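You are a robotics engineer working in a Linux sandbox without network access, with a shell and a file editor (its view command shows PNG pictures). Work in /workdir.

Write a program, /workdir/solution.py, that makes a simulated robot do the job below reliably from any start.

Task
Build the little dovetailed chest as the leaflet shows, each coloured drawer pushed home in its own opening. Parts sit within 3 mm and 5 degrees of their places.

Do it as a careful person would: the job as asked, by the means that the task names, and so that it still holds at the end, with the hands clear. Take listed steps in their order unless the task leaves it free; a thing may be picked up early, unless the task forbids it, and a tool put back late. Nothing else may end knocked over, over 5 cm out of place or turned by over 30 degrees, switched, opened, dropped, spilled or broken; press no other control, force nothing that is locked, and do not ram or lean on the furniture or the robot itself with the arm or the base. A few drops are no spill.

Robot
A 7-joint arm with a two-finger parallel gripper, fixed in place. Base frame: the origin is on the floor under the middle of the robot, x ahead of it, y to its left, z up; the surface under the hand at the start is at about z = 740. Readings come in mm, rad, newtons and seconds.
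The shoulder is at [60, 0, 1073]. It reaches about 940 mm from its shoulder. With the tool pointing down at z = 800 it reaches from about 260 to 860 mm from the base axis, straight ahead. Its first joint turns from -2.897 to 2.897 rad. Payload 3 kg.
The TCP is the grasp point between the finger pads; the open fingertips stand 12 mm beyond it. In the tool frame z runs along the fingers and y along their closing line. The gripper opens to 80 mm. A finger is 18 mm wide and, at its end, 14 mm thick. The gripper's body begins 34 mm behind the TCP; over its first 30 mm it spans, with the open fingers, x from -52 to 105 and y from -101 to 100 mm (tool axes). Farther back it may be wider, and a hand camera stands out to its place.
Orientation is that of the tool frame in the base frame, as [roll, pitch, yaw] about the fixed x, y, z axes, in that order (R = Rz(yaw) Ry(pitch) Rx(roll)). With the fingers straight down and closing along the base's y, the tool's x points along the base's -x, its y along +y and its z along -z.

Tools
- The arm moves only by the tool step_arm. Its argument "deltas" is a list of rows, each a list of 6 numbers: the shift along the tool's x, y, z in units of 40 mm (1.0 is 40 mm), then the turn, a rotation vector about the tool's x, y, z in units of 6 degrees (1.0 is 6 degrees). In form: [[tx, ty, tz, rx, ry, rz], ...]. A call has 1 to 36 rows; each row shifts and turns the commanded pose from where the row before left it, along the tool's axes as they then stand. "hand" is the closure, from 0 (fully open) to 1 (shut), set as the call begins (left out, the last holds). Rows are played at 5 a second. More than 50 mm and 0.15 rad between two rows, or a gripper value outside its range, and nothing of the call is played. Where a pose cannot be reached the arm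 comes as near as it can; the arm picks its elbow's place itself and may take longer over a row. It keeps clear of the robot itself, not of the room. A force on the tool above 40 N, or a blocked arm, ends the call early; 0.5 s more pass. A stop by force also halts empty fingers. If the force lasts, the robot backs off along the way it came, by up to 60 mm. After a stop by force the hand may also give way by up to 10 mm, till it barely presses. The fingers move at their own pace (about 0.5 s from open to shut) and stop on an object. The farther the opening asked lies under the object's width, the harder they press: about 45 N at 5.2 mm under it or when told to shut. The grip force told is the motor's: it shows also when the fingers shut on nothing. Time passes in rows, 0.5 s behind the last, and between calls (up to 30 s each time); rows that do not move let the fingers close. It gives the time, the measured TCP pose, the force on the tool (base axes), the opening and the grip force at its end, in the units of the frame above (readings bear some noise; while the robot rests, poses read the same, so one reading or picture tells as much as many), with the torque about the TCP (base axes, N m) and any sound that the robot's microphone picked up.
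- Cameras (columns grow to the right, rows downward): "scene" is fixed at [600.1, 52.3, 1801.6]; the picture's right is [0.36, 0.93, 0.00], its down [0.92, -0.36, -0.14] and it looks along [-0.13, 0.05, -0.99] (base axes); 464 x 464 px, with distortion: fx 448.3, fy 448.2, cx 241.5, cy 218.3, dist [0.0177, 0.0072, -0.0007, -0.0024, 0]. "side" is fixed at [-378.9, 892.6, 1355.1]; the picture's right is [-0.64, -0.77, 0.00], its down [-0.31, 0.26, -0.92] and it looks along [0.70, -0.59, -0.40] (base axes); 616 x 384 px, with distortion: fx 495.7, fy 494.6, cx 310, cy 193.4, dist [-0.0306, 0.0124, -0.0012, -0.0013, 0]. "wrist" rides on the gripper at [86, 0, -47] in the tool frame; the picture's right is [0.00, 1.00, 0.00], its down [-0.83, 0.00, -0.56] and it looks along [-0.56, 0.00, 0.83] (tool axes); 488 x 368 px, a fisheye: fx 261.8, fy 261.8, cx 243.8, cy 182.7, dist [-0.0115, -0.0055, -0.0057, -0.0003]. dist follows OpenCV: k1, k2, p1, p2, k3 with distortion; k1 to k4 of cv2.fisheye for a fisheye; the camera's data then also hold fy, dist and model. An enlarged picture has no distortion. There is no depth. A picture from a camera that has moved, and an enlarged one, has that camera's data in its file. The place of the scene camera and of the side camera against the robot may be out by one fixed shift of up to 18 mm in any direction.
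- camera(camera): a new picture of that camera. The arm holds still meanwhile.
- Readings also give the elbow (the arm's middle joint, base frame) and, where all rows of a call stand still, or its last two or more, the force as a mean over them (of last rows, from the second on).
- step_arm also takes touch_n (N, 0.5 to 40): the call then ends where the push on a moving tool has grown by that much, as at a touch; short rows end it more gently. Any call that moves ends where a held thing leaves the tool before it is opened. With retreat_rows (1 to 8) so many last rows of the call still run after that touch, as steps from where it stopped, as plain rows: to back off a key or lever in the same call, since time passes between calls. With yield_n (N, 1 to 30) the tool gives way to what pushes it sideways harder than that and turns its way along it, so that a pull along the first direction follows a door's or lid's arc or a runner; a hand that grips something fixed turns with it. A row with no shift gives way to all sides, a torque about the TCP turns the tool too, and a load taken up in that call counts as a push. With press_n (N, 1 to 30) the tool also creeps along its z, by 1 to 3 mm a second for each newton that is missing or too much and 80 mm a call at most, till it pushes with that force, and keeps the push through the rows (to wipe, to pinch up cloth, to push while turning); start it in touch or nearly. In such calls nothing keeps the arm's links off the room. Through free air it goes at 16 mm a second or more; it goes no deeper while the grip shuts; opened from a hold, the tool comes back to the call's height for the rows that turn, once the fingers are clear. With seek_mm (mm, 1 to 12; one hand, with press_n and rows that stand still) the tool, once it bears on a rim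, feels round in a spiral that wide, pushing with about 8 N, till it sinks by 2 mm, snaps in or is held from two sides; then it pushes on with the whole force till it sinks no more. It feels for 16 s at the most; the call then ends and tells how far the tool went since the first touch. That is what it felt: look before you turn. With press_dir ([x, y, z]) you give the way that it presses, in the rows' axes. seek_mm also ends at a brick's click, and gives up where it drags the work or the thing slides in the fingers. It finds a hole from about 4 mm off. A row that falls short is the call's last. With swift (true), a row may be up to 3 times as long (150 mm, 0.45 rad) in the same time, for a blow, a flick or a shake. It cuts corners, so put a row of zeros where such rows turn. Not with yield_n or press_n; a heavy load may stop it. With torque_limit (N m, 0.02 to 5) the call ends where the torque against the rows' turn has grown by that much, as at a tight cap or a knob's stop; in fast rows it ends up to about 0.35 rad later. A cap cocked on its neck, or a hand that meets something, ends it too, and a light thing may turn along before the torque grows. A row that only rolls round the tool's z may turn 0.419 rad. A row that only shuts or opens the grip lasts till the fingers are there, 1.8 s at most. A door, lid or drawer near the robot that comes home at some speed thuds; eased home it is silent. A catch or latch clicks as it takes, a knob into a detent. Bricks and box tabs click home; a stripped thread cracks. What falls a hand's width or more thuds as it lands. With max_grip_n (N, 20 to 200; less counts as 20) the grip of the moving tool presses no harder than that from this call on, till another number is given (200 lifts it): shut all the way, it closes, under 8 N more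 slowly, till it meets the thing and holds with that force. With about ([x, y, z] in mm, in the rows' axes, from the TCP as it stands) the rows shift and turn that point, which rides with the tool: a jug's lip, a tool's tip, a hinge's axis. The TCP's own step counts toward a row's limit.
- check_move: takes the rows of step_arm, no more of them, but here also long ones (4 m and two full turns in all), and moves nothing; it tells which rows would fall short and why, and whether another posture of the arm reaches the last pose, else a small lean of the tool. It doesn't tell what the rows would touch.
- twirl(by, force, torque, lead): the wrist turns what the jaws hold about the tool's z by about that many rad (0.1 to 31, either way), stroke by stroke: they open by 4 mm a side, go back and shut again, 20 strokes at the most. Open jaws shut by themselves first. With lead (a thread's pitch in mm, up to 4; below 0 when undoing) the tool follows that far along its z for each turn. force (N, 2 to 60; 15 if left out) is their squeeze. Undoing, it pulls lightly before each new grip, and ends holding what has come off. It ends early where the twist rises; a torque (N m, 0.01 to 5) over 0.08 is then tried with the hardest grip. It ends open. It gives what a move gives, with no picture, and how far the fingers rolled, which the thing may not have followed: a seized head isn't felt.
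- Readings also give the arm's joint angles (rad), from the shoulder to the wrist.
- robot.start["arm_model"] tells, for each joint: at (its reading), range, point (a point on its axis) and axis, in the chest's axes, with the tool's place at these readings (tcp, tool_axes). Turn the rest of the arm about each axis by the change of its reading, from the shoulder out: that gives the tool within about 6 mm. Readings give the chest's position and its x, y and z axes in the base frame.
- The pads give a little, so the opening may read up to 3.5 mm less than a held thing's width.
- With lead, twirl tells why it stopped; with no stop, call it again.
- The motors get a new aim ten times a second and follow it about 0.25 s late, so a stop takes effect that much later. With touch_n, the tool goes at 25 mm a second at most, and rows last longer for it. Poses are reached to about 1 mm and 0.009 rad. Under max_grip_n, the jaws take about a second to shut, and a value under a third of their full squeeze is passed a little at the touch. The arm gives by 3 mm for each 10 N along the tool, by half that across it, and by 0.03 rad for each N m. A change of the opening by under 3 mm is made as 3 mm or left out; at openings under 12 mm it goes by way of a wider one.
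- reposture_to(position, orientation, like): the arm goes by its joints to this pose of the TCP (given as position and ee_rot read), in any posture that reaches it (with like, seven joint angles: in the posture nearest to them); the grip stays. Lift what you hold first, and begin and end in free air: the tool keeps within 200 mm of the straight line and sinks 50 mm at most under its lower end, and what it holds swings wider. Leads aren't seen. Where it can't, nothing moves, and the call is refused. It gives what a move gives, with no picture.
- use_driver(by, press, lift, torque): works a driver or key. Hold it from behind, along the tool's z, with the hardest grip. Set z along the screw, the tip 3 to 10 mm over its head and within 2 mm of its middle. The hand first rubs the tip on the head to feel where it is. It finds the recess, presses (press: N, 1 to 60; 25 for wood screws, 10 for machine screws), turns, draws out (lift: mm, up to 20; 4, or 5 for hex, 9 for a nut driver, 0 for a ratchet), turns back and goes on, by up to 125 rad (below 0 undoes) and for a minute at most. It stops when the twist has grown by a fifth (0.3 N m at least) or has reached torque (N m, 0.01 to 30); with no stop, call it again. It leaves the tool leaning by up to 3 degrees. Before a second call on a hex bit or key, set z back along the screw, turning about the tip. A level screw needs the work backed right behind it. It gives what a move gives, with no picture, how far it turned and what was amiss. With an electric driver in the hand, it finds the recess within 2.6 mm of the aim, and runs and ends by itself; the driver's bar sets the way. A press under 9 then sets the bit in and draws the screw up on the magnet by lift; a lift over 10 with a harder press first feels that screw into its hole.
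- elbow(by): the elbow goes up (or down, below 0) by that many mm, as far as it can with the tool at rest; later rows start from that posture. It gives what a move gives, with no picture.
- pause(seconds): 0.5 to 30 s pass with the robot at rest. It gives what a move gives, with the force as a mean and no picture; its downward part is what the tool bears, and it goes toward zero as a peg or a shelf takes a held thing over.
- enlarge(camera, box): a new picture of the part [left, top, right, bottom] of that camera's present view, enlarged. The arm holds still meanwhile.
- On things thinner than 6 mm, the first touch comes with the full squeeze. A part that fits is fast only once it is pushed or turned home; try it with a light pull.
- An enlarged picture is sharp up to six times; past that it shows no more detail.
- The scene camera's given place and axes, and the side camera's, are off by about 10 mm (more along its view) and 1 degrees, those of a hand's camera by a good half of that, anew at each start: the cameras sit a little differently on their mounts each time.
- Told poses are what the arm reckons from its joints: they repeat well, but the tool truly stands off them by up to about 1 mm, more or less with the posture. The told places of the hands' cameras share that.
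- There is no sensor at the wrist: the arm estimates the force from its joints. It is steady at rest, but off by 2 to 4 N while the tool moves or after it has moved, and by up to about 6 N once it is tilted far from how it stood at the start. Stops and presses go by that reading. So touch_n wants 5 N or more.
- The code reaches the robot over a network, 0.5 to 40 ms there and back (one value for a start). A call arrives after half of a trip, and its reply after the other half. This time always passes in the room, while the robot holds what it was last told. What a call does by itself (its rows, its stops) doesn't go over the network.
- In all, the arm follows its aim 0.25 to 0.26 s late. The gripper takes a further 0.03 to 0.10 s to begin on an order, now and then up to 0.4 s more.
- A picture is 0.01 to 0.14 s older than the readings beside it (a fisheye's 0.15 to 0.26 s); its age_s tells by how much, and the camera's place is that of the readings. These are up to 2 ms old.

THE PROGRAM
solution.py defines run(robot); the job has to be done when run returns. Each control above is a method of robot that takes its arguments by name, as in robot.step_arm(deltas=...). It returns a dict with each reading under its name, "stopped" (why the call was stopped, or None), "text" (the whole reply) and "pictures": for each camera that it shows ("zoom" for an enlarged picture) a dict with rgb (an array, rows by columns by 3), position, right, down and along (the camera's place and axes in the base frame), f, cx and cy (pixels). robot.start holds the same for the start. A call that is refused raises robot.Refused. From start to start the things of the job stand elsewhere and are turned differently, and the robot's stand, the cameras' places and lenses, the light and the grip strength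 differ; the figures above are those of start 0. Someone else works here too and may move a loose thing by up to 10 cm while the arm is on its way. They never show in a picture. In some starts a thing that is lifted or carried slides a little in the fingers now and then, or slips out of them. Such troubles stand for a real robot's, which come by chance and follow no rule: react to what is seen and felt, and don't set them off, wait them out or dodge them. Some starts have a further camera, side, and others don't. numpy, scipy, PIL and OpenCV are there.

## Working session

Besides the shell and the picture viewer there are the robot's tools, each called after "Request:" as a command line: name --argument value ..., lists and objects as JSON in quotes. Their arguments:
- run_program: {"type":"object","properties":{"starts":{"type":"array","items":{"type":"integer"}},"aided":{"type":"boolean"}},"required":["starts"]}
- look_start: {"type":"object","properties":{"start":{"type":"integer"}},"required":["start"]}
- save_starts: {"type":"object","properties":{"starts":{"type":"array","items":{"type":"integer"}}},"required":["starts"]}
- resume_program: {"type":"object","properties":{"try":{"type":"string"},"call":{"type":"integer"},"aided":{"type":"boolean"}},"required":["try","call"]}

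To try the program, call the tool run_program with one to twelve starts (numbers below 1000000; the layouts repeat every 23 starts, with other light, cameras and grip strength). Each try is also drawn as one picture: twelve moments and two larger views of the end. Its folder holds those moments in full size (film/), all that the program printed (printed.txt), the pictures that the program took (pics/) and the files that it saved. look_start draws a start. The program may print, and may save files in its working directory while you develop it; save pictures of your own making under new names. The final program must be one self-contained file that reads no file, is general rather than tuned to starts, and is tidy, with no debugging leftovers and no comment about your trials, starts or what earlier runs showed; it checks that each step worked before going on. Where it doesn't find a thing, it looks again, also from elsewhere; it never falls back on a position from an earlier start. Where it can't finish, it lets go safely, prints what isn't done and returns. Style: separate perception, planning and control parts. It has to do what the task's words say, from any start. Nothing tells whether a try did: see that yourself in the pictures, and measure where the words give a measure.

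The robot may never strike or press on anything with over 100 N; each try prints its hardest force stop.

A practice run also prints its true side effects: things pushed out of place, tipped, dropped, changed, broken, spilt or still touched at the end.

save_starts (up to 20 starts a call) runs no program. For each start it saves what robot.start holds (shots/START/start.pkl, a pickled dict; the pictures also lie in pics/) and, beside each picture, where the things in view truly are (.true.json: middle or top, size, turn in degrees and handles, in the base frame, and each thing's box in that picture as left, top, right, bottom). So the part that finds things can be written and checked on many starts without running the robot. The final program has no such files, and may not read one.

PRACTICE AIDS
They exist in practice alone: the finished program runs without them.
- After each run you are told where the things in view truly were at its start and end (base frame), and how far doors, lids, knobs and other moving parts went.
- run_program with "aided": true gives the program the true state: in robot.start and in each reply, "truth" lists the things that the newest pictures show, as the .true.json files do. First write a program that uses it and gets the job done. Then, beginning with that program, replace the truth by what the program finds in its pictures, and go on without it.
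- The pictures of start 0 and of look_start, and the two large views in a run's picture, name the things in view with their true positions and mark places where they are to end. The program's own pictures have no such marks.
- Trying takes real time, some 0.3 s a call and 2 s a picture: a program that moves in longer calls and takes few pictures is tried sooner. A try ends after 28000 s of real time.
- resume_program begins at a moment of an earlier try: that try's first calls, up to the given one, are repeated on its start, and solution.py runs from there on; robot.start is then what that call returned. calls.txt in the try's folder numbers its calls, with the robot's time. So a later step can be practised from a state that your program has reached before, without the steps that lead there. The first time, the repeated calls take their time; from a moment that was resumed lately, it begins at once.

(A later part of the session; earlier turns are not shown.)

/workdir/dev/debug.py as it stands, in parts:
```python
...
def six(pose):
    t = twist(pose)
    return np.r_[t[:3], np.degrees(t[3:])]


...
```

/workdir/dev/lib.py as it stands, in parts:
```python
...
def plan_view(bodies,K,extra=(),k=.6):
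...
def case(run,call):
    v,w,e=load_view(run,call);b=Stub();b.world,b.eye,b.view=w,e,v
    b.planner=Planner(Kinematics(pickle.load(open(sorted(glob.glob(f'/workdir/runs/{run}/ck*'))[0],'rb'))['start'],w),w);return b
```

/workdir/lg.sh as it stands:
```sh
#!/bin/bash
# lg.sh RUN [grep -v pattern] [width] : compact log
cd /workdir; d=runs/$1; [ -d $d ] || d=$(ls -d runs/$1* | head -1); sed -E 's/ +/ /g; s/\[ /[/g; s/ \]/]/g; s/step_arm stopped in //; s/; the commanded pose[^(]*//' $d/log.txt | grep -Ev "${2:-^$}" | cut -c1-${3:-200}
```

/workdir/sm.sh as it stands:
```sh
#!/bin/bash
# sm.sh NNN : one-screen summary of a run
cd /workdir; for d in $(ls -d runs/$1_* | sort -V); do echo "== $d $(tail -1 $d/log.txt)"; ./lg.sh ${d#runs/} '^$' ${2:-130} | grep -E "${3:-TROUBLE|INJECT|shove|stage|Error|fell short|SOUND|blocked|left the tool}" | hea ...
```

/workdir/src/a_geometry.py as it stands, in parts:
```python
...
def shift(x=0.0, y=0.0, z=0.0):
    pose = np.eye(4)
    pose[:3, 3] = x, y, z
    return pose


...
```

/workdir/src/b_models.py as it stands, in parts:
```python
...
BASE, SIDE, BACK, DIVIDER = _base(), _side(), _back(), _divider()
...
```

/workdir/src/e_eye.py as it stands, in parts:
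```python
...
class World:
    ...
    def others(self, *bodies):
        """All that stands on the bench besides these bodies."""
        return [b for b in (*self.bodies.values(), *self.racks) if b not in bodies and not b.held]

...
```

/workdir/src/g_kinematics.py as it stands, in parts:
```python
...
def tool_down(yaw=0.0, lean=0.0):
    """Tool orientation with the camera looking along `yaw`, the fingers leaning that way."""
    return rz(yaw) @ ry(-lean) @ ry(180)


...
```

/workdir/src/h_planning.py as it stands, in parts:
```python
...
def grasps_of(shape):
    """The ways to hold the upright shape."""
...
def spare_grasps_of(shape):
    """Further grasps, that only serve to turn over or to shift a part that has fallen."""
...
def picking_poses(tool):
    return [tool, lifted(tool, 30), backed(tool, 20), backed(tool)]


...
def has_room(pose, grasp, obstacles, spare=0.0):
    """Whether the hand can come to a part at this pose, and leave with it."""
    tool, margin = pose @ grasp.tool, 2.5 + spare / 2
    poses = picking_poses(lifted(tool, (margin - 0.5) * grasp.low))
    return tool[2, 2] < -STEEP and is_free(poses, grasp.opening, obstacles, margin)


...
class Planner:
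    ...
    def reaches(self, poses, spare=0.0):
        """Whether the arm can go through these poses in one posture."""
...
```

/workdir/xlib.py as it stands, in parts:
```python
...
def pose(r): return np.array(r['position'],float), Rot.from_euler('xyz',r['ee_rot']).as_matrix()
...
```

Request:
run_program --starts '[32,33,34,36,37,38]'

```text
start 32: the program ran to its end; ended at 1020 s after 550 calls; force stops 0; side effects: none; picture: runs/041_start32/film.png
truly, at the start (base frame, mm): chest base middle [375.0, 512.0, 753.0], turned 74.0 degrees; chest side middle [222.0, 833.0, 803.0], turned 122.0 degrees; chest side middle [256.0, 778.0, 803.0], turned -58.0 degrees; chest back panel middle [171.0, 742.0, 791.0], turned -58.0 degrees; chest divider middle [160.0, 594.0, 772.0], turned -58.0 degrees; chest shelf middle [96.0, 695.0, 772.0], turned -58.0 degrees; chest top middle [330.0, 688.0, 768.0], turned 46.0 degrees; red brad drawer middle [702.0, 351.0, 769.0], turned -80.0 degrees; yellow brad drawer middle [466.0, 297.0, 769.0], turned 174.0 degrees; blue brad drawer middle [560.0, 162.0, 769.0], turned 136.0 degrees; green brad drawer middle [618.0, 463.0, 766.0], turned 135.0 degrees; carcase board middle [196.0, 705.0, 751.0], turned -58.0 degrees
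truly, at the end (base frame, mm): chest base middle [347.0, 511.0, 753.0], turned 61.0 degrees; chest side middle [314.0, 454.0, 806.0], turned -119.0 degrees; chest side middle [379.0, 570.0, 806.0], turned 61.0 degrees; chest back panel middle [313.0, 531.0, 806.0], turned -119.0 degrees; chest divider middle [351.0, 509.0, 782.0], turned -119.0 degrees; chest shelf middle [351.0, 509.0, 824.0], turned -119.0 degrees; chest top middle [347.0, 512.0, 863.0], turned 61.0 degrees; red brad drawer middle [341.0, 478.0, 784.0], turned 61.0 degrees; yellow brad drawer middle [372.0, 534.0, 784.0], turned 61.0 degrees; blue brad drawer middle [342.0, 479.0, 827.0], turned 61.0 degrees; green brad drawer middle [372.0, 534.0, 827.0], turned 61.0 degrees; chest leaflet middle [588.0, 778.0, 873.0], turned -44.0 degrees; drawer board middle [589.0, 291.0, 745.0], turned -42.0 degrees; carcase board middle [196.0, 705.0, 751.0], turned -58.0 degrees

start 33: the program ran to its end; ended at 1205 s after 349 calls; force stops 0; side effects: none; picture: runs/041_start33/film.png
truly, at the start (base frame, mm): chest base middle [590.0, -219.0, 753.0], turned -27.0 degrees; chest side middle [866.0, 52.0, 803.0], turned 40.0 degrees; chest side middle [817.0, 11.0, 803.0], turned -140.0 degrees; chest back panel middle [769.0, 90.0, 791.0], turned -140.0 degrees; chest divider middle [620.0, 79.0, 772.0], turned -140.0 degrees; chest shelf middle [748.0, 219.0, 772.0], turned 24.0 degrees; chest top middle [746.0, -93.0, 768.0], turned 119.0 degrees; red brad drawer middle [367.0, -451.0, 769.0], turned 172.0 degrees; yellow brad drawer middle [264.0, -193.0, 766.0], turned 126.0 degrees; blue brad drawer middle [210.0, -360.0, 766.0], turned 14.0 degrees; green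 brad drawer middle [428.0, -330.0, 769.0], turned -135.0 degrees; carcase board middle [736.0, 60.0, 751.0], turned -140.0 degrees
truly, at the end (base frame, mm): chest base middle [561.0, -130.0, 753.0], turned 1.0 degrees; chest side middle [495.0, -132.0, 806.0], turned -178.0 degrees; chest side middle [890.0, -85.0, 746.0], turned 91.0 degrees; chest back panel middle [769.0, 90.0, 791.0], turned -140.0 degrees; chest divider middle [620.0, 79.0, 772.0], turned -140.0 degrees; chest shelf middle [748.0, 219.0, 772.0], turned 24.0 degrees; chest top middle [746.0, -93.0, 768.0], turned 118.0 degrees; red brad drawer middle [367.0, -451.0, 769.0], turned 172.0 degrees; yellow brad drawer middle [264.0, -193.0, 766.0], turned 126.0 degrees; blue brad drawer middle [210.0, -360.0, 766.0], turned 14.0 degrees; green brad drawer middle [428.0, -330.0, 769.0], turned -135.0 degrees; carcase board middle [736.0, 60.0, 751.0], turned -140.0 degrees; chest leaflet middle [797.0, -344.0, 873.0], turned -139.0 degrees
<run_path>.Trouble: the right side cannot be gripped

start 34: the program ran to its end; ended at 1090 s after 566 calls; force stops 0; side effects: none; picture: runs/041_start34/film.png
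truly, at the start (base frame, mm): chest base middle [371.0, 499.0, 753.0], turned -119.0 degrees; chest side middle [167.0, 830.0, 803.0], turned 127.0 degrees; chest side middle [206.0, 779.0, 803.0], turned -53.0 degrees; chest back panel middle [123.0, 736.0, 791.0], turned -53.0 degrees; chest divider middle [125.0, 587.0, 772.0], turned -53.0 degrees; chest shelf middle [22.0, 721.0, 772.0], turned -100.0 degrees; chest top middle [289.0, 719.0, 768.0], turned 52.0 degrees; red brad drawer middle [609.0, 320.0, 769.0], turned -45.0 degrees; yellow brad drawer middle [429.0, 285.0, 769.0], turned -132.0 degrees; blue brad drawer middle [555.0, 209.0, 769.0], turned 146.0 degrees; green brad drawer middle [560.0, 419.0, 769.0], turned -109.0 degrees; carcase board middle [152.0, 701.0, 751.0], turned -53.0 degrees
truly, at the end (base frame, mm): chest base middle [336.0, 529.0, 753.0], turned 92.0 degrees; chest side middle [337.0, 464.0, 806.0], turned -88.0 degrees; chest side middle [333.0, 596.0, 806.0], turned 92.0 degrees; chest back panel middle [296.0, 529.0, 806.0], turned -88.0 degrees; chest divider middle [341.0, 530.0, 782.0], turned -88.0 degrees; chest shelf middle [340.0, 529.0, 824.0], turned -88.0 degrees; chest top middle [336.0, 530.0, 863.0], turned 92.0 degrees; red brad drawer middle [348.0, 499.0, 784.0], turned 92.0 degrees; yellow brad drawer middle [346.0, 561.0, 784.0], turned 92.0 degrees; blue brad drawer middle [348.0, 498.0, 827.0], turned 92.0 degrees; green brad drawer middle [346.0, 561.0, 827.0], turned 92.0 degrees; chest leaflet middle [517.0, 819.0, 873.0], turned -44.0 degrees; drawer board middle [525.0, 311.0, 745.0], turned -45.0 degrees; carcase board middle [152.0, 701.0, 751.0], turned -53.0 degrees

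start 36: the program ran to its end; ended at 1098 s after 547 calls; force stops 0; side effects: none; picture: runs/041_start36/film.png
truly, at the start (base frame, mm): chest base middle [374.0, 571.0, 753.0], turned -69.0 degrees; chest side middle [108.0, 846.0, 803.0], turned 134.0 degrees; chest side middle [153.0, 800.0, 803.0], turned -46.0 degrees; chest back panel middle [76.0, 747.0, 791.0], turned -46.0 degrees; chest divider middle [97.0, 599.0, 772.0], turned -46.0 degrees; chest shelf middle [-9.0, 693.0, 772.0], turned -45.0 degrees; chest top middle [200.0, 709.0, 768.0], turned 44.0 degrees; red brad drawer middle [578.0, 307.0, 769.0], turned 68.0 degrees; yellow brad drawer middle [406.0, 345.0, 769.0], turned -80.0 degrees; blue brad drawer middle [487.0, 214.0, 769.0], turned -152.0 degrees; green brad drawer middle [522.0, 484.0, 769.0], turned 62.0 degrees; carcase board middle [109.0, 716.0, 751.0], turned -46.0 degrees
truly, at the end (base frame, mm): chest base middle [347.0, 601.0, 753.0], turned -98.0 degrees; chest side middle [357.0, 667.0, 806.0], turned 81.0 degrees; chest side middle [338.0, 536.0, 806.0], turned -98.0 degrees; chest back panel middle [386.0, 596.0, 806.0], turned 82.0 degrees; chest divider middle [342.0, 602.0, 782.0], turned 81.0 degrees; chest shelf middle [343.0, 602.0, 824.0], turned 82.0 degrees; chest top middle [347.0, 601.0, 863.0], turned -98.0 degrees; red brad drawer middle [340.0, 634.0, 784.0], turned -98.0 degrees; yellow brad drawer middle [331.0, 572.0, 784.0], turned -98.0 degrees; blue brad drawer middle [340.0, 634.0, 827.0], turned -98.0 degrees; green brad drawer middle [331.0, 572.0, 827.0], turned -98.0 degrees; carcase board middle [109.0, 716.0, 751.0], turned -46.0 degrees; chest leaflet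 middle [591.0, 684.0, 873.0], turned -38.0 degrees; drawer board middle [520.0, 340.0, 745.0], turned -33.0 degrees

start 37: the program ran to its end; ended at 1443 s after 695 calls; force stops 0; side effects: none; picture: runs/041_start37/film.png
truly, at the start (base frame, mm): chest base middle [568.0, 257.0, 753.0], turned 17.0 degrees; chest side middle [588.0, 605.0, 803.0], turned 72.0 degrees; chest side middle [568.0, 544.0, 803.0], turned -108.0 degrees; chest back panel middle [486.0, 587.0, 791.0], turned -108.0 degrees; chest divider middle [364.0, 501.0, 772.0], turned -108.0 degrees; chest shelf middle [409.0, 682.0, 772.0], turned -44.0 degrees; chest top middle [509.0, 460.0, 768.0], turned -18.0 degrees; red brad drawer middle [527.0, -26.0, 769.0], turned -86.0 degrees; yellow brad drawer middle [364.0, 108.0, 769.0], turned 163.0 degrees; blue brad drawer middle [318.0, -52.0, 767.0], turned 167.0 degrees; green brad drawer middle [552.0, 93.0, 769.0], turned -74.0 degrees; carcase board middle [473.0, 544.0, 751.0], turned -108.0 degrees
truly, at the end (base frame, mm): chest base middle [570.0, 254.0, 753.0], turned -116.0 degrees; chest side middle [600.0, 314.0, 806.0], turned 64.0 degrees; chest side middle [541.0, 194.0, 806.0], turned -116.0 degrees; chest back panel middle [605.0, 236.0, 806.0], turned 64.0 degrees; chest divider middle [566.0, 257.0, 782.0], turned 64.0 degrees; chest shelf middle [566.0, 256.0, 824.0], turned 64.0 degrees; chest top middle [570.0, 254.0, 863.0], turned 64.0 degrees; red brad drawer middle [574.0, 288.0, 784.0], turned -116.0 degrees; yellow brad drawer middle [546.0, 232.0, 784.0], turned -116.0 degrees; blue brad drawer middle [574.0, 288.0, 827.0], turned -116.0 degrees; green brad drawer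 middle [546.0, 231.0, 827.0], turned -116.0 degrees; drawer board middle [458.0, 21.0, 745.0], turned -86.0 degrees; chest leaflet middle [804.0, 323.0, 873.0], turned -87.0 degrees; carcase board middle [473.0, 544.0, 751.0], turned -108.0 degrees

start 38: the program ran to its end; ended at 1517 s after 739 calls; force stops 0; side effects: none; picture: runs/041_start38/film.png
truly, at the start (base frame, mm): chest base middle [485.0, 222.0, 753.0], turned -170.0 degrees; chest side middle [546.0, 580.0, 803.0], turned 103.0 degrees; chest side middle [560.0, 518.0, 803.0], turned -77.0 degrees; chest back panel middle [467.0, 512.0, 791.0], turned -77.0 degrees; chest divider middle [408.0, 376.0, 772.0], turned -77.0 degrees; chest shelf middle [382.0, 492.0, 772.0], turned -77.0 degrees; chest top middle [553.0, 416.0, 768.0], turned 13.0 degrees; red brad drawer middle [571.0, -181.0, 769.0], turned 163.0 degrees; yellow brad drawer middle [438.0, 22.0, 769.0], turned 3.0 degrees; blue brad drawer middle [383.0, -123.0, 769.0], turned -162.0 degrees; green brad drawer middle [601.0, -51.0, 769.0], turned 151.0 degrees; carcase board middle [479.0, 469.0, 751.0], turned -77.0 degrees
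truly, at the end (base frame, mm): chest base middle [480.0, 192.0, 753.0], turned 116.0 degrees; chest side middle [509.0, 132.0, 806.0], turned -64.0 degrees; chest side middle [451.0, 251.0, 806.0], turned 116.0 degrees; chest back panel middle [444.0, 175.0, 806.0], turned 116.0 degrees; chest divider middle [485.0, 194.0, 782.0], turned -64.0 degrees; chest shelf middle [484.0, 194.0, 824.0], turned -64.0 degrees; chest top middle [480.0, 191.0, 863.0], turned 116.0 degrees; red brad drawer middle [504.0, 168.0, 784.0], turned 116.0 degrees; yellow brad drawer middle [476.0, 225.0, 784.0], turned 116.0 degrees; blue brad drawer middle [504.0, 168.0, 827.0], turned 116.0 degrees; green brad drawer middle [476.0, 225.0, 827.0], turned 116.0 degrees; chest leaflet middle [808.0, 210.0, 873.0], turned -98.0 degrees; carcase board middle [479.0, 469.0, 751.0], turned -77.0 degrees; drawer board middle [461.0, -88.0, 745.0], turned -106.0 degrees
```

```bash
cd /workdir && ./sm.sh 041 90 'TROUBLE|INJECT|shove|stage|Error|fell short|blocked|left the tool' 18 | grep -v "has slipped out" | sed -E 's/(stage [a-z ]+[0-9.]+) \[[^]]*\]/\1/' | cut -c1-75
```

```text
== runs/041_start32 [550 1020s] cpu 426.99
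[60 180s] INJECT right side (267.50 774.40 866.40) 0.00
[85 260s] TROUBLE the right side does not look as it did
[179 411s] INJECT back (263.00 636.20 881.90) 0.00
[311 607s] INJECT top (334.70 611.60 909.10) 0.00
[402 779s] stage yellow 56 18.18 [464.71 427.73 758. 0. 0. 60.6]
== runs/041_start33 [349 1205s] cpu 620.54
[63 171s] INJECT right side (771.70 -89.30 892.90) 0.00
[127 322s] shove right side ([789.1 -165.15 786.92 76.07 163.14 -0.] [819.7
[134 344s] TROUBLE the right side cannot be gripped
[158 424s] shove right side ([800.54 -124.53 787.75 119.96 -83.99 49.69] [8
[165 448s] TROUBLE the right side cannot be gripped
[187 527s] shove right side None
[187 527s] TROUBLE the right side cannot be gripped
[210 626s] shove right side None
[210 626s] TROUBLE the right side cannot be gripped
[233 724s] shove right side None
[233 724s] TROUBLE the right side cannot be gripped
[257 826s] shove right side None
[257 826s] TROUBLE the right side cannot be gripped
[280 928s] shove right side None
[280 928s] TROUBLE the right side cannot be gripped
[303 1020s] shove right side None
[303 1020s] TROUBLE the right side cannot be gripped
== runs/041_start34 [566 1090s] cpu 438.90
[181 359s] INJECT divider (193.80 602.70 900.70) 0.00
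[321 588s] INJECT red (589.50 313.40 849.40) 0.00
[383 736s] stage yellow 56 0.27 [505.59 534.51 758. 0. 0. 61.66]
[393 752s] INJECT yellow (438.50 303.30 805.60) 0.00
== runs/041_start36 [547 1098s] cpu 437.52
[240 442s] INJECT top (204.40 705.80 854.40) 0.00
[301 566s] INJECT red (576.90 342.80 863.70) 0.00
[373 739s] INJECT yellow (363.80 458.90 922.10) 0.00
[480 952s] INJECT green (508.90 494.80 816.50) 0.00
== runs/041_start37 [695 1443s] cpu 577.33
[105 235s] INJECT left side (590.40 523.90 869.80) 0.00
[179 401s] INJECT back (495.10 555.90 879.10) 0.00
[203 489s] stage back 79.60 30.76 [479.52 227.12 801.65 -35.01 90.11 63.7
[225 546s] stage back 6 48.38 [387.43 333.89 779.8 0. 0. 122.47]
[325 696s] INJECT shelf (412.70 617.80 819.30) 0.00
[471 961s] stage yellow 56 11.70 [417.56 331.65 758. 0. 0. -87.04]
[495 1008s] fell short True (52.05 30.31) [0.65 0.35 0.04 2.47 -1.27 0.21 1
[531 1092s] stage blue 4 36.71 [417.75 329.73 758. 0. 0. -86.45]
[541 1107s] INJECT blue (431.00 -45.50 870.70) 0.00
[567 1213s] stage blue 56 44.70 [387.36 328.86 788. -87.14 -26.5 26.5]
[586 1250s] stage blue 56 45.00 [417.36 328.86 758. 0. 0. 153.82]
== runs/041_start38 [739 1517s] cpu 560.79
[56 159s] STOPPED row 3: the held thing left the tool(0.70 -2.40 -0.90)
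[182 368s] INJECT back (492.20 408.40 912.20) 0.00
[213 456s] STOPPED row 4: the held thing left the tool(1.20 0.30 -1.50)
[288 586s] INJECT divider (519.70 211.20 869.00) 0.00
[417 820s] stage red 56 0.31 [604.2 266.63 758. 0. 0. 115.97]
[492 937s] INJECT yellow (523.80 102.50 940.90) 0.00
[524 1062s] stage yellow 36 10.88 [634.57 264.88 768. -124.98 4.91 124.98]
[543 1094s] stage yellow 36 45.00 [484.57 384.88 799. -25.6 113.14 -113.14]
[563 1153s] stage yellow 56 45.00 [574.57 414.88 769. 0. 0. 55.5]
[633 1277s] INJECT blue (391.50 -114.80 807.60) 0.00
```

```bash
cd /workdir && cat src/g_kinematics.py | sed -n 8,92p && cat > /tmp/t.py <<'P'
exec(open('dev/lib.py').read())
ims=[]
for call in (127,158,187):
    b=case('041_start33',call);w=b.world;body=w['right side'];o=w.others(body);p=b.planner
    G=grasps_of(SIDE)+spare_grasps_of(SIDE)
    print(six(body.pose),'x up',body.pose[2,0].round(2),'room alone',sum(has_room(body.pose,g,()) for g in G),'room',sum(has_room(body.pose,g,o) for g in G),'reach',sum(has_room(body.pose,g,()) and p.reaches(picking_poses(body.pose@g.tool)) for g in G))
    im=plan_view(w.others(),b.planner.arm,k=1);x,y=body.pose[:2,3];c=int((750-y)),int((1000-x))
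    im=cv2.copyMakeBorder(im,400,400,400,400,cv2.BORDER_CONSTANT,value=(255,255,255));ims.append(im[c[1]+280:c[1]+680,c[0]+200:c[0]+600])
cv2.imwrite('v/a.png',np.hstack(ims))
for lean in (0,15,30,45,60):
    print(lean,max(r for r in range(600,1000,10) if any(p.reaches([shift(60+r,0,760)@tool_down(y,l)]) for y in (0,180) for l in (lean,-lean))),end='; ')
P
python3 /tmp/t.py
```

```text
def tool_down(yaw=0.0, lean=0.0):
    """Tool orientation with the camera looking along `yaw`, the fingers leaning that way."""
    return rz(yaw) @ ry(-lean) @ ry(180)


class Kinematics:
    """The arm's joints and links, from the model that the robot gives at the start."""

    def __init__(self, start, world):
        self.world = world
        model, origin = start["arm_model"], np.array(start["chest position"], float)
        self.home = np.array(model["at"], float)
        self.low, self.high = np.array(model["range"], float).T
        self.points = np.array(model["point"], float) + origin
        self.axes = unit(np.array(model["axis"], float))
        self.home_tool = frame(np.array(model["tcp"], float) + origin)
        self.home_tool[:3, :3] = Rotation.from_matrix(np.array(model["tool_axes"]).T).as_matrix()
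        self.shoulder = self.points[0]

    def chain(self, joints):
        """Tool pose, and each joint's place and axis."""
        pose, points, axes = np.eye(4), [], []
        for point, axis, angle in zip(self.points, self.axes, joints - self.home):
            points.append(pose[:3, :3] @ point + pose[:3, 3])
            axes.append(pose[:3, :3] @ axis)
            turn = frame(rotvec=axis * angle)
            turn[:3, 3] = point - turn[:3, :3] @ point
            pose = pose @ turn
        return pose @ self.home_tool, np.array(points), np.array(axes)

    def bearing(self, position):
        return heading(position[:2] - self.shoulder[:2])

    def at_ease(self, pose, height):
        """The pose at this height (or its own), at a distance from the shoulder that is easy to reach."""
        place = self.shoulder + 500 * unit((pose[:3, 3] - self.shoulder) * [1, 1, 0])
        return frame(np.r_[place[:2], max(height, pose[2, 3])] - pose[:3, 3]) @ pose

    def follow(self, joints, goal, steps=40):
        """Joints near the given ones that put the tool at `goal`, or None."""
        joints = np.array(joints, float)
        for _ in range(steps):
            tool, points, axes = self.chain(joints)
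            turn = cv2.Rodrigues(goal[:3, :3] @ tool[:3, :3].T)[0].ravel()
            error = np.r_[(goal[:3, 3] - tool[:3, 3]) / 300, turn]
            size = np.linalg.norm(error)
            if size < 1.5e-3:
                return joints
            jacobian = np.c_[np.cross(axes, tool[:3, 3] - points) / 300, axes].T
            damped = jacobian @ jacobian.T + 2e-4 * np.eye(6)
            joints = joints + jacobian.T @ np.linalg.solve(damped, error * min(1, 0.3 / size))
        return None

    def posture(self, goal, slack=0.0):
        """Joints for `goal` with the elbow up, or None where they come near their limits."""
        bearing = self.bearing(goal[:3, 3])
        seed = np.array([np.radians(bearing), 0.2, 0.0, 2.3, 0.0, 0.64, 0.0])
        along = goal[:3, 2]
        lean = np.cross(along, -UP)
        upright = frame(rotvec=unit(lean) * np.arccos(np.clip(-along[2], -1, 1))) @ goal
        yaw = wrapped(heading(-upright[:3, 0]) - bearing - 45) + 45
        seed[6] = -np.radians(yaw)
        joints = self.follow(seed, goal)
        fits = joints is not None and abs(joints[2]) < 0.7 + 5 * slack and self.margin(joints) > -slack
        return joints if fits else None

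    def link_room(self, joints):
        """The gap between the forearm and wrist, and what stands on the bench."""
        _, (*_, elbow, wrist, _, _), axes = self.chain(joints)
        points = wrist + np.array([45 * axes[5], -45 * axes[5], (elbow - wrist) / 4, (elbow - wrist) / 2])
        room = points[:, 2].min() - TABLE
        for body in self.world.others():
            shape = body.shape
            if np.linalg.norm(points - body.pose[:3, 3], axis=1).min() < shape.radius + LINK_RADIUS + 30:
                local = moved(inv(body.pose), points)
                outside = np.linalg.norm(local - np.clip(local, shape.low, shape.high), axis=1)
                room = min(room, np.maximum(outside, shape.distance(local)).min())
        return room - LINK_RADIUS

    def margin(self, joints):
        """How far the joints are from the limits that are kept (rad), or the links from things (dm)."""
        spare = np.array([0.15, 0.15, 0.15, 0.45, 0.15, 0.1, 0.12])
        return min((joints - self.low - spare).min(), (self.high - 0.08 - joints).min(), self.link_room(joints) / 100)
[ 852.02 -112.42  766.5    -6.5    85.04  -31.21] x up -0.91 room alone 14 room 0 reach 2
[875.34 -93.53 762.9   -5.43  90.21 -30.43] x up -0.92 room alone 1 room 0 reach 0
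[890.5  -85.19 745.02  -0.73  90.17   0.5 ] x up -1.0 room alone 6 room 1 reach 2
0 790; 15 840; 30 800; 45 720; Traceback (most recent call last):
  File "/tmp/t.py", line 11, in <module>
    print(lean,max(r for r in range(600,1000,10) if any(p.reaches([shift(60+r,0,760)@tool_down(y,l)]) for y in (0,180) for l in (lean,-lean))),end='; ')
               ~~~^^^^^^^^^^^^^^^^^^^^^^^^^^^^^^^^^^^^^^^^^^^^^^^^^^^^^^^^^^^^^^^^^^^^^^^^^^^^^^^^^^^^^^^^^^^^^^^^^^^^^^^^^^^^^^^^^^^^^^^^^^^^
ValueError: max() iterable argument is empty
```

View /workdir/v/a.png

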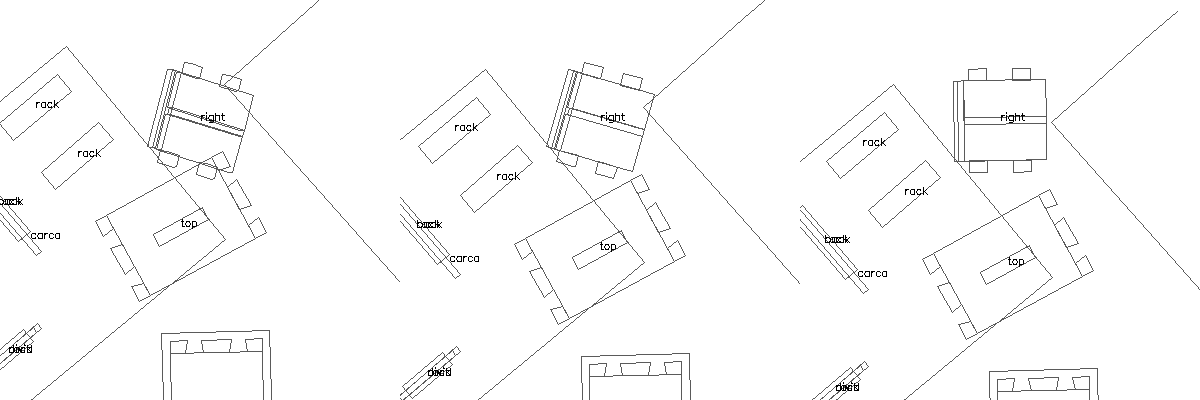

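```bash
cd /workdir && cat build.sh && wc -l src/* && mkdir -p bak && cp -r src bak/src_0910 && grep -n "#dev" src/* | cut -c1-170
```

```text
#!/bin/bash
# build.sh [dev files...]  -> solution.py
cd /workdir; cat src/[a-s]_*.py "$@" > solution.py; python3 -m py_compile solution.py
   115 src/a_geometry.py
   283 src/b_models.py
   171 src/c_views.py
   268 src/d_search.py
   328 src/e_eye.py
    92 src/g_kinematics.py
   690 src/h_planning.py
   115 src/k_control.py
   298 src/m_scout.py
   503 src/p_job.py
  2863 total
src/e_eye.py:170:    log("  gone?", body.name, matched / (total + 1), total)  #dev
src/e_eye.py:177:    log("  paint", list(scores.values()))  #dev
src/e_eye.py:261:        log("follow chest", share, best[0])  #dev
src/e_eye.py:282:    follow_load.lead = slid[0] - stayed[0]  #dev
src/e_eye.py:295:        log("calib view", support(base, [view]), base.pose[:3, 3])  #dev
src/e_eye.py:308:    log("calibrated", support(base, views), lead, six(inv(eye.mount.prior) @ eye.mount.local), six(base.pose))  #dev
src/h_planning.py:593:        log("site cost", best)  #dev
src/k_control.py:29:        self.text = reply["text"]  #dev
src/k_control.py:114:        log("line up", attempt, miss)  #dev
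src/m_scout.py:27:            log("fell short", way is None, gap_between(arm.pose, goal), arm.joints)  #dev
src/m_scout.py:140:            log("find", name, scores[:3], poses[:1, :3, 3] if len(poses) else "")  #dev
src/m_scout.py:166:        show("survey", views, world.others())  #dev
src/m_scout.py:201:            lead = tell_apart(body, views, others, world)  #dev tell_apart(body, views, others, world)
src/m_scout.py:203:            log("locate", body.name, shares, lead, six(body.pose))  #dev
src/m_scout.py:204:            show("locate " + body.name, views[-1:], [body])  #dev
src/m_scout.py:225:        log("candidates", body.name, [list(scores[:2]) for _, scores in found])  #dev
src/m_scout.py:240:                show("seek", views, [body])  #dev
src/m_scout.py:279:            log("check chest", share, six(base.pose))  #dev
src/m_scout.py:280:            show("chest", views, world.chest)  #dev
src/p_job.py:37:        log("grip", body.name, arm.gap, arm.force)  #dev
src/p_job.py:62:        log("hover", body.name, share, gap_between(before, body.pose))  #dev
src/p_job.py:63:        show("hover " + body.name, [view], [body])  #dev
src/p_job.py:79:        log("set down", share, six(body.parent.local))  #dev
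src/p_job.py:80:        show("setdown", [view], [body])  #dev
src/p_job.py:86:        log("landed", arm.force, six(inv(tool) @ arm.pose))  #dev
src/p_job.py:98:        log("shove", body.name, stroke and [six(pose) for pose in stroke])  #dev
src/p_job.py:130:                log("grasp", body.name, grasp.cost, grasp.tool[:3, 3], tilt_of(grasp.tool))  #dev
src/p_job.py:140:            log("stage", part.name, grasp.width, grasp.tool[:3, 3], tilt_of(part.pose @ grasp.tool), six(pose))  #dev
src/p_job.py:210:        held = support(load, views, world.others()) if load else 0  #dev
src/p_job.py:212:        log("watch", share, held, six(world["base"].pose)[[0, 1, 2, 5]], six(load.parent.local) if load else "")  #dev
src/p_job.py:213:        show("watch", views, world.chest + ([load] if load else []))  #dev
src/p_job.py:265:            log("slid", six(inv(handler.grasp.tool) @ grasp.tool))  #dev
src/p_job.py:285:            log("probe", hop, short, ((moved(arm.pose, tips) - moved(goal, tips)) @ axes).ravel(), arm.force @ axes)  #dev
src/p_job.py:290:            log("entered", joint.depth - self.still_out(view))  #dev
src/p_job.py:303:            log("slide", left, arm.force)  #dev
src/p_job.py:325:        log("inspect", body.name, six(inv(seat) @ body.local))  #dev
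src/p_job.py:368:        log("pushed", arm.force, six(inv(base @ tool) @ arm.pose))  #dev
src/p_job.py:394:            log("move chest", len(way), count)  #dev
src/p_job.py:437:            log("site", way and six(way[-1]))  #dev
src/p_job.py:470:            checkpoint(self)  #dev
src/p_job.py:480:                log("TROUBLE", trouble)  #dev
```

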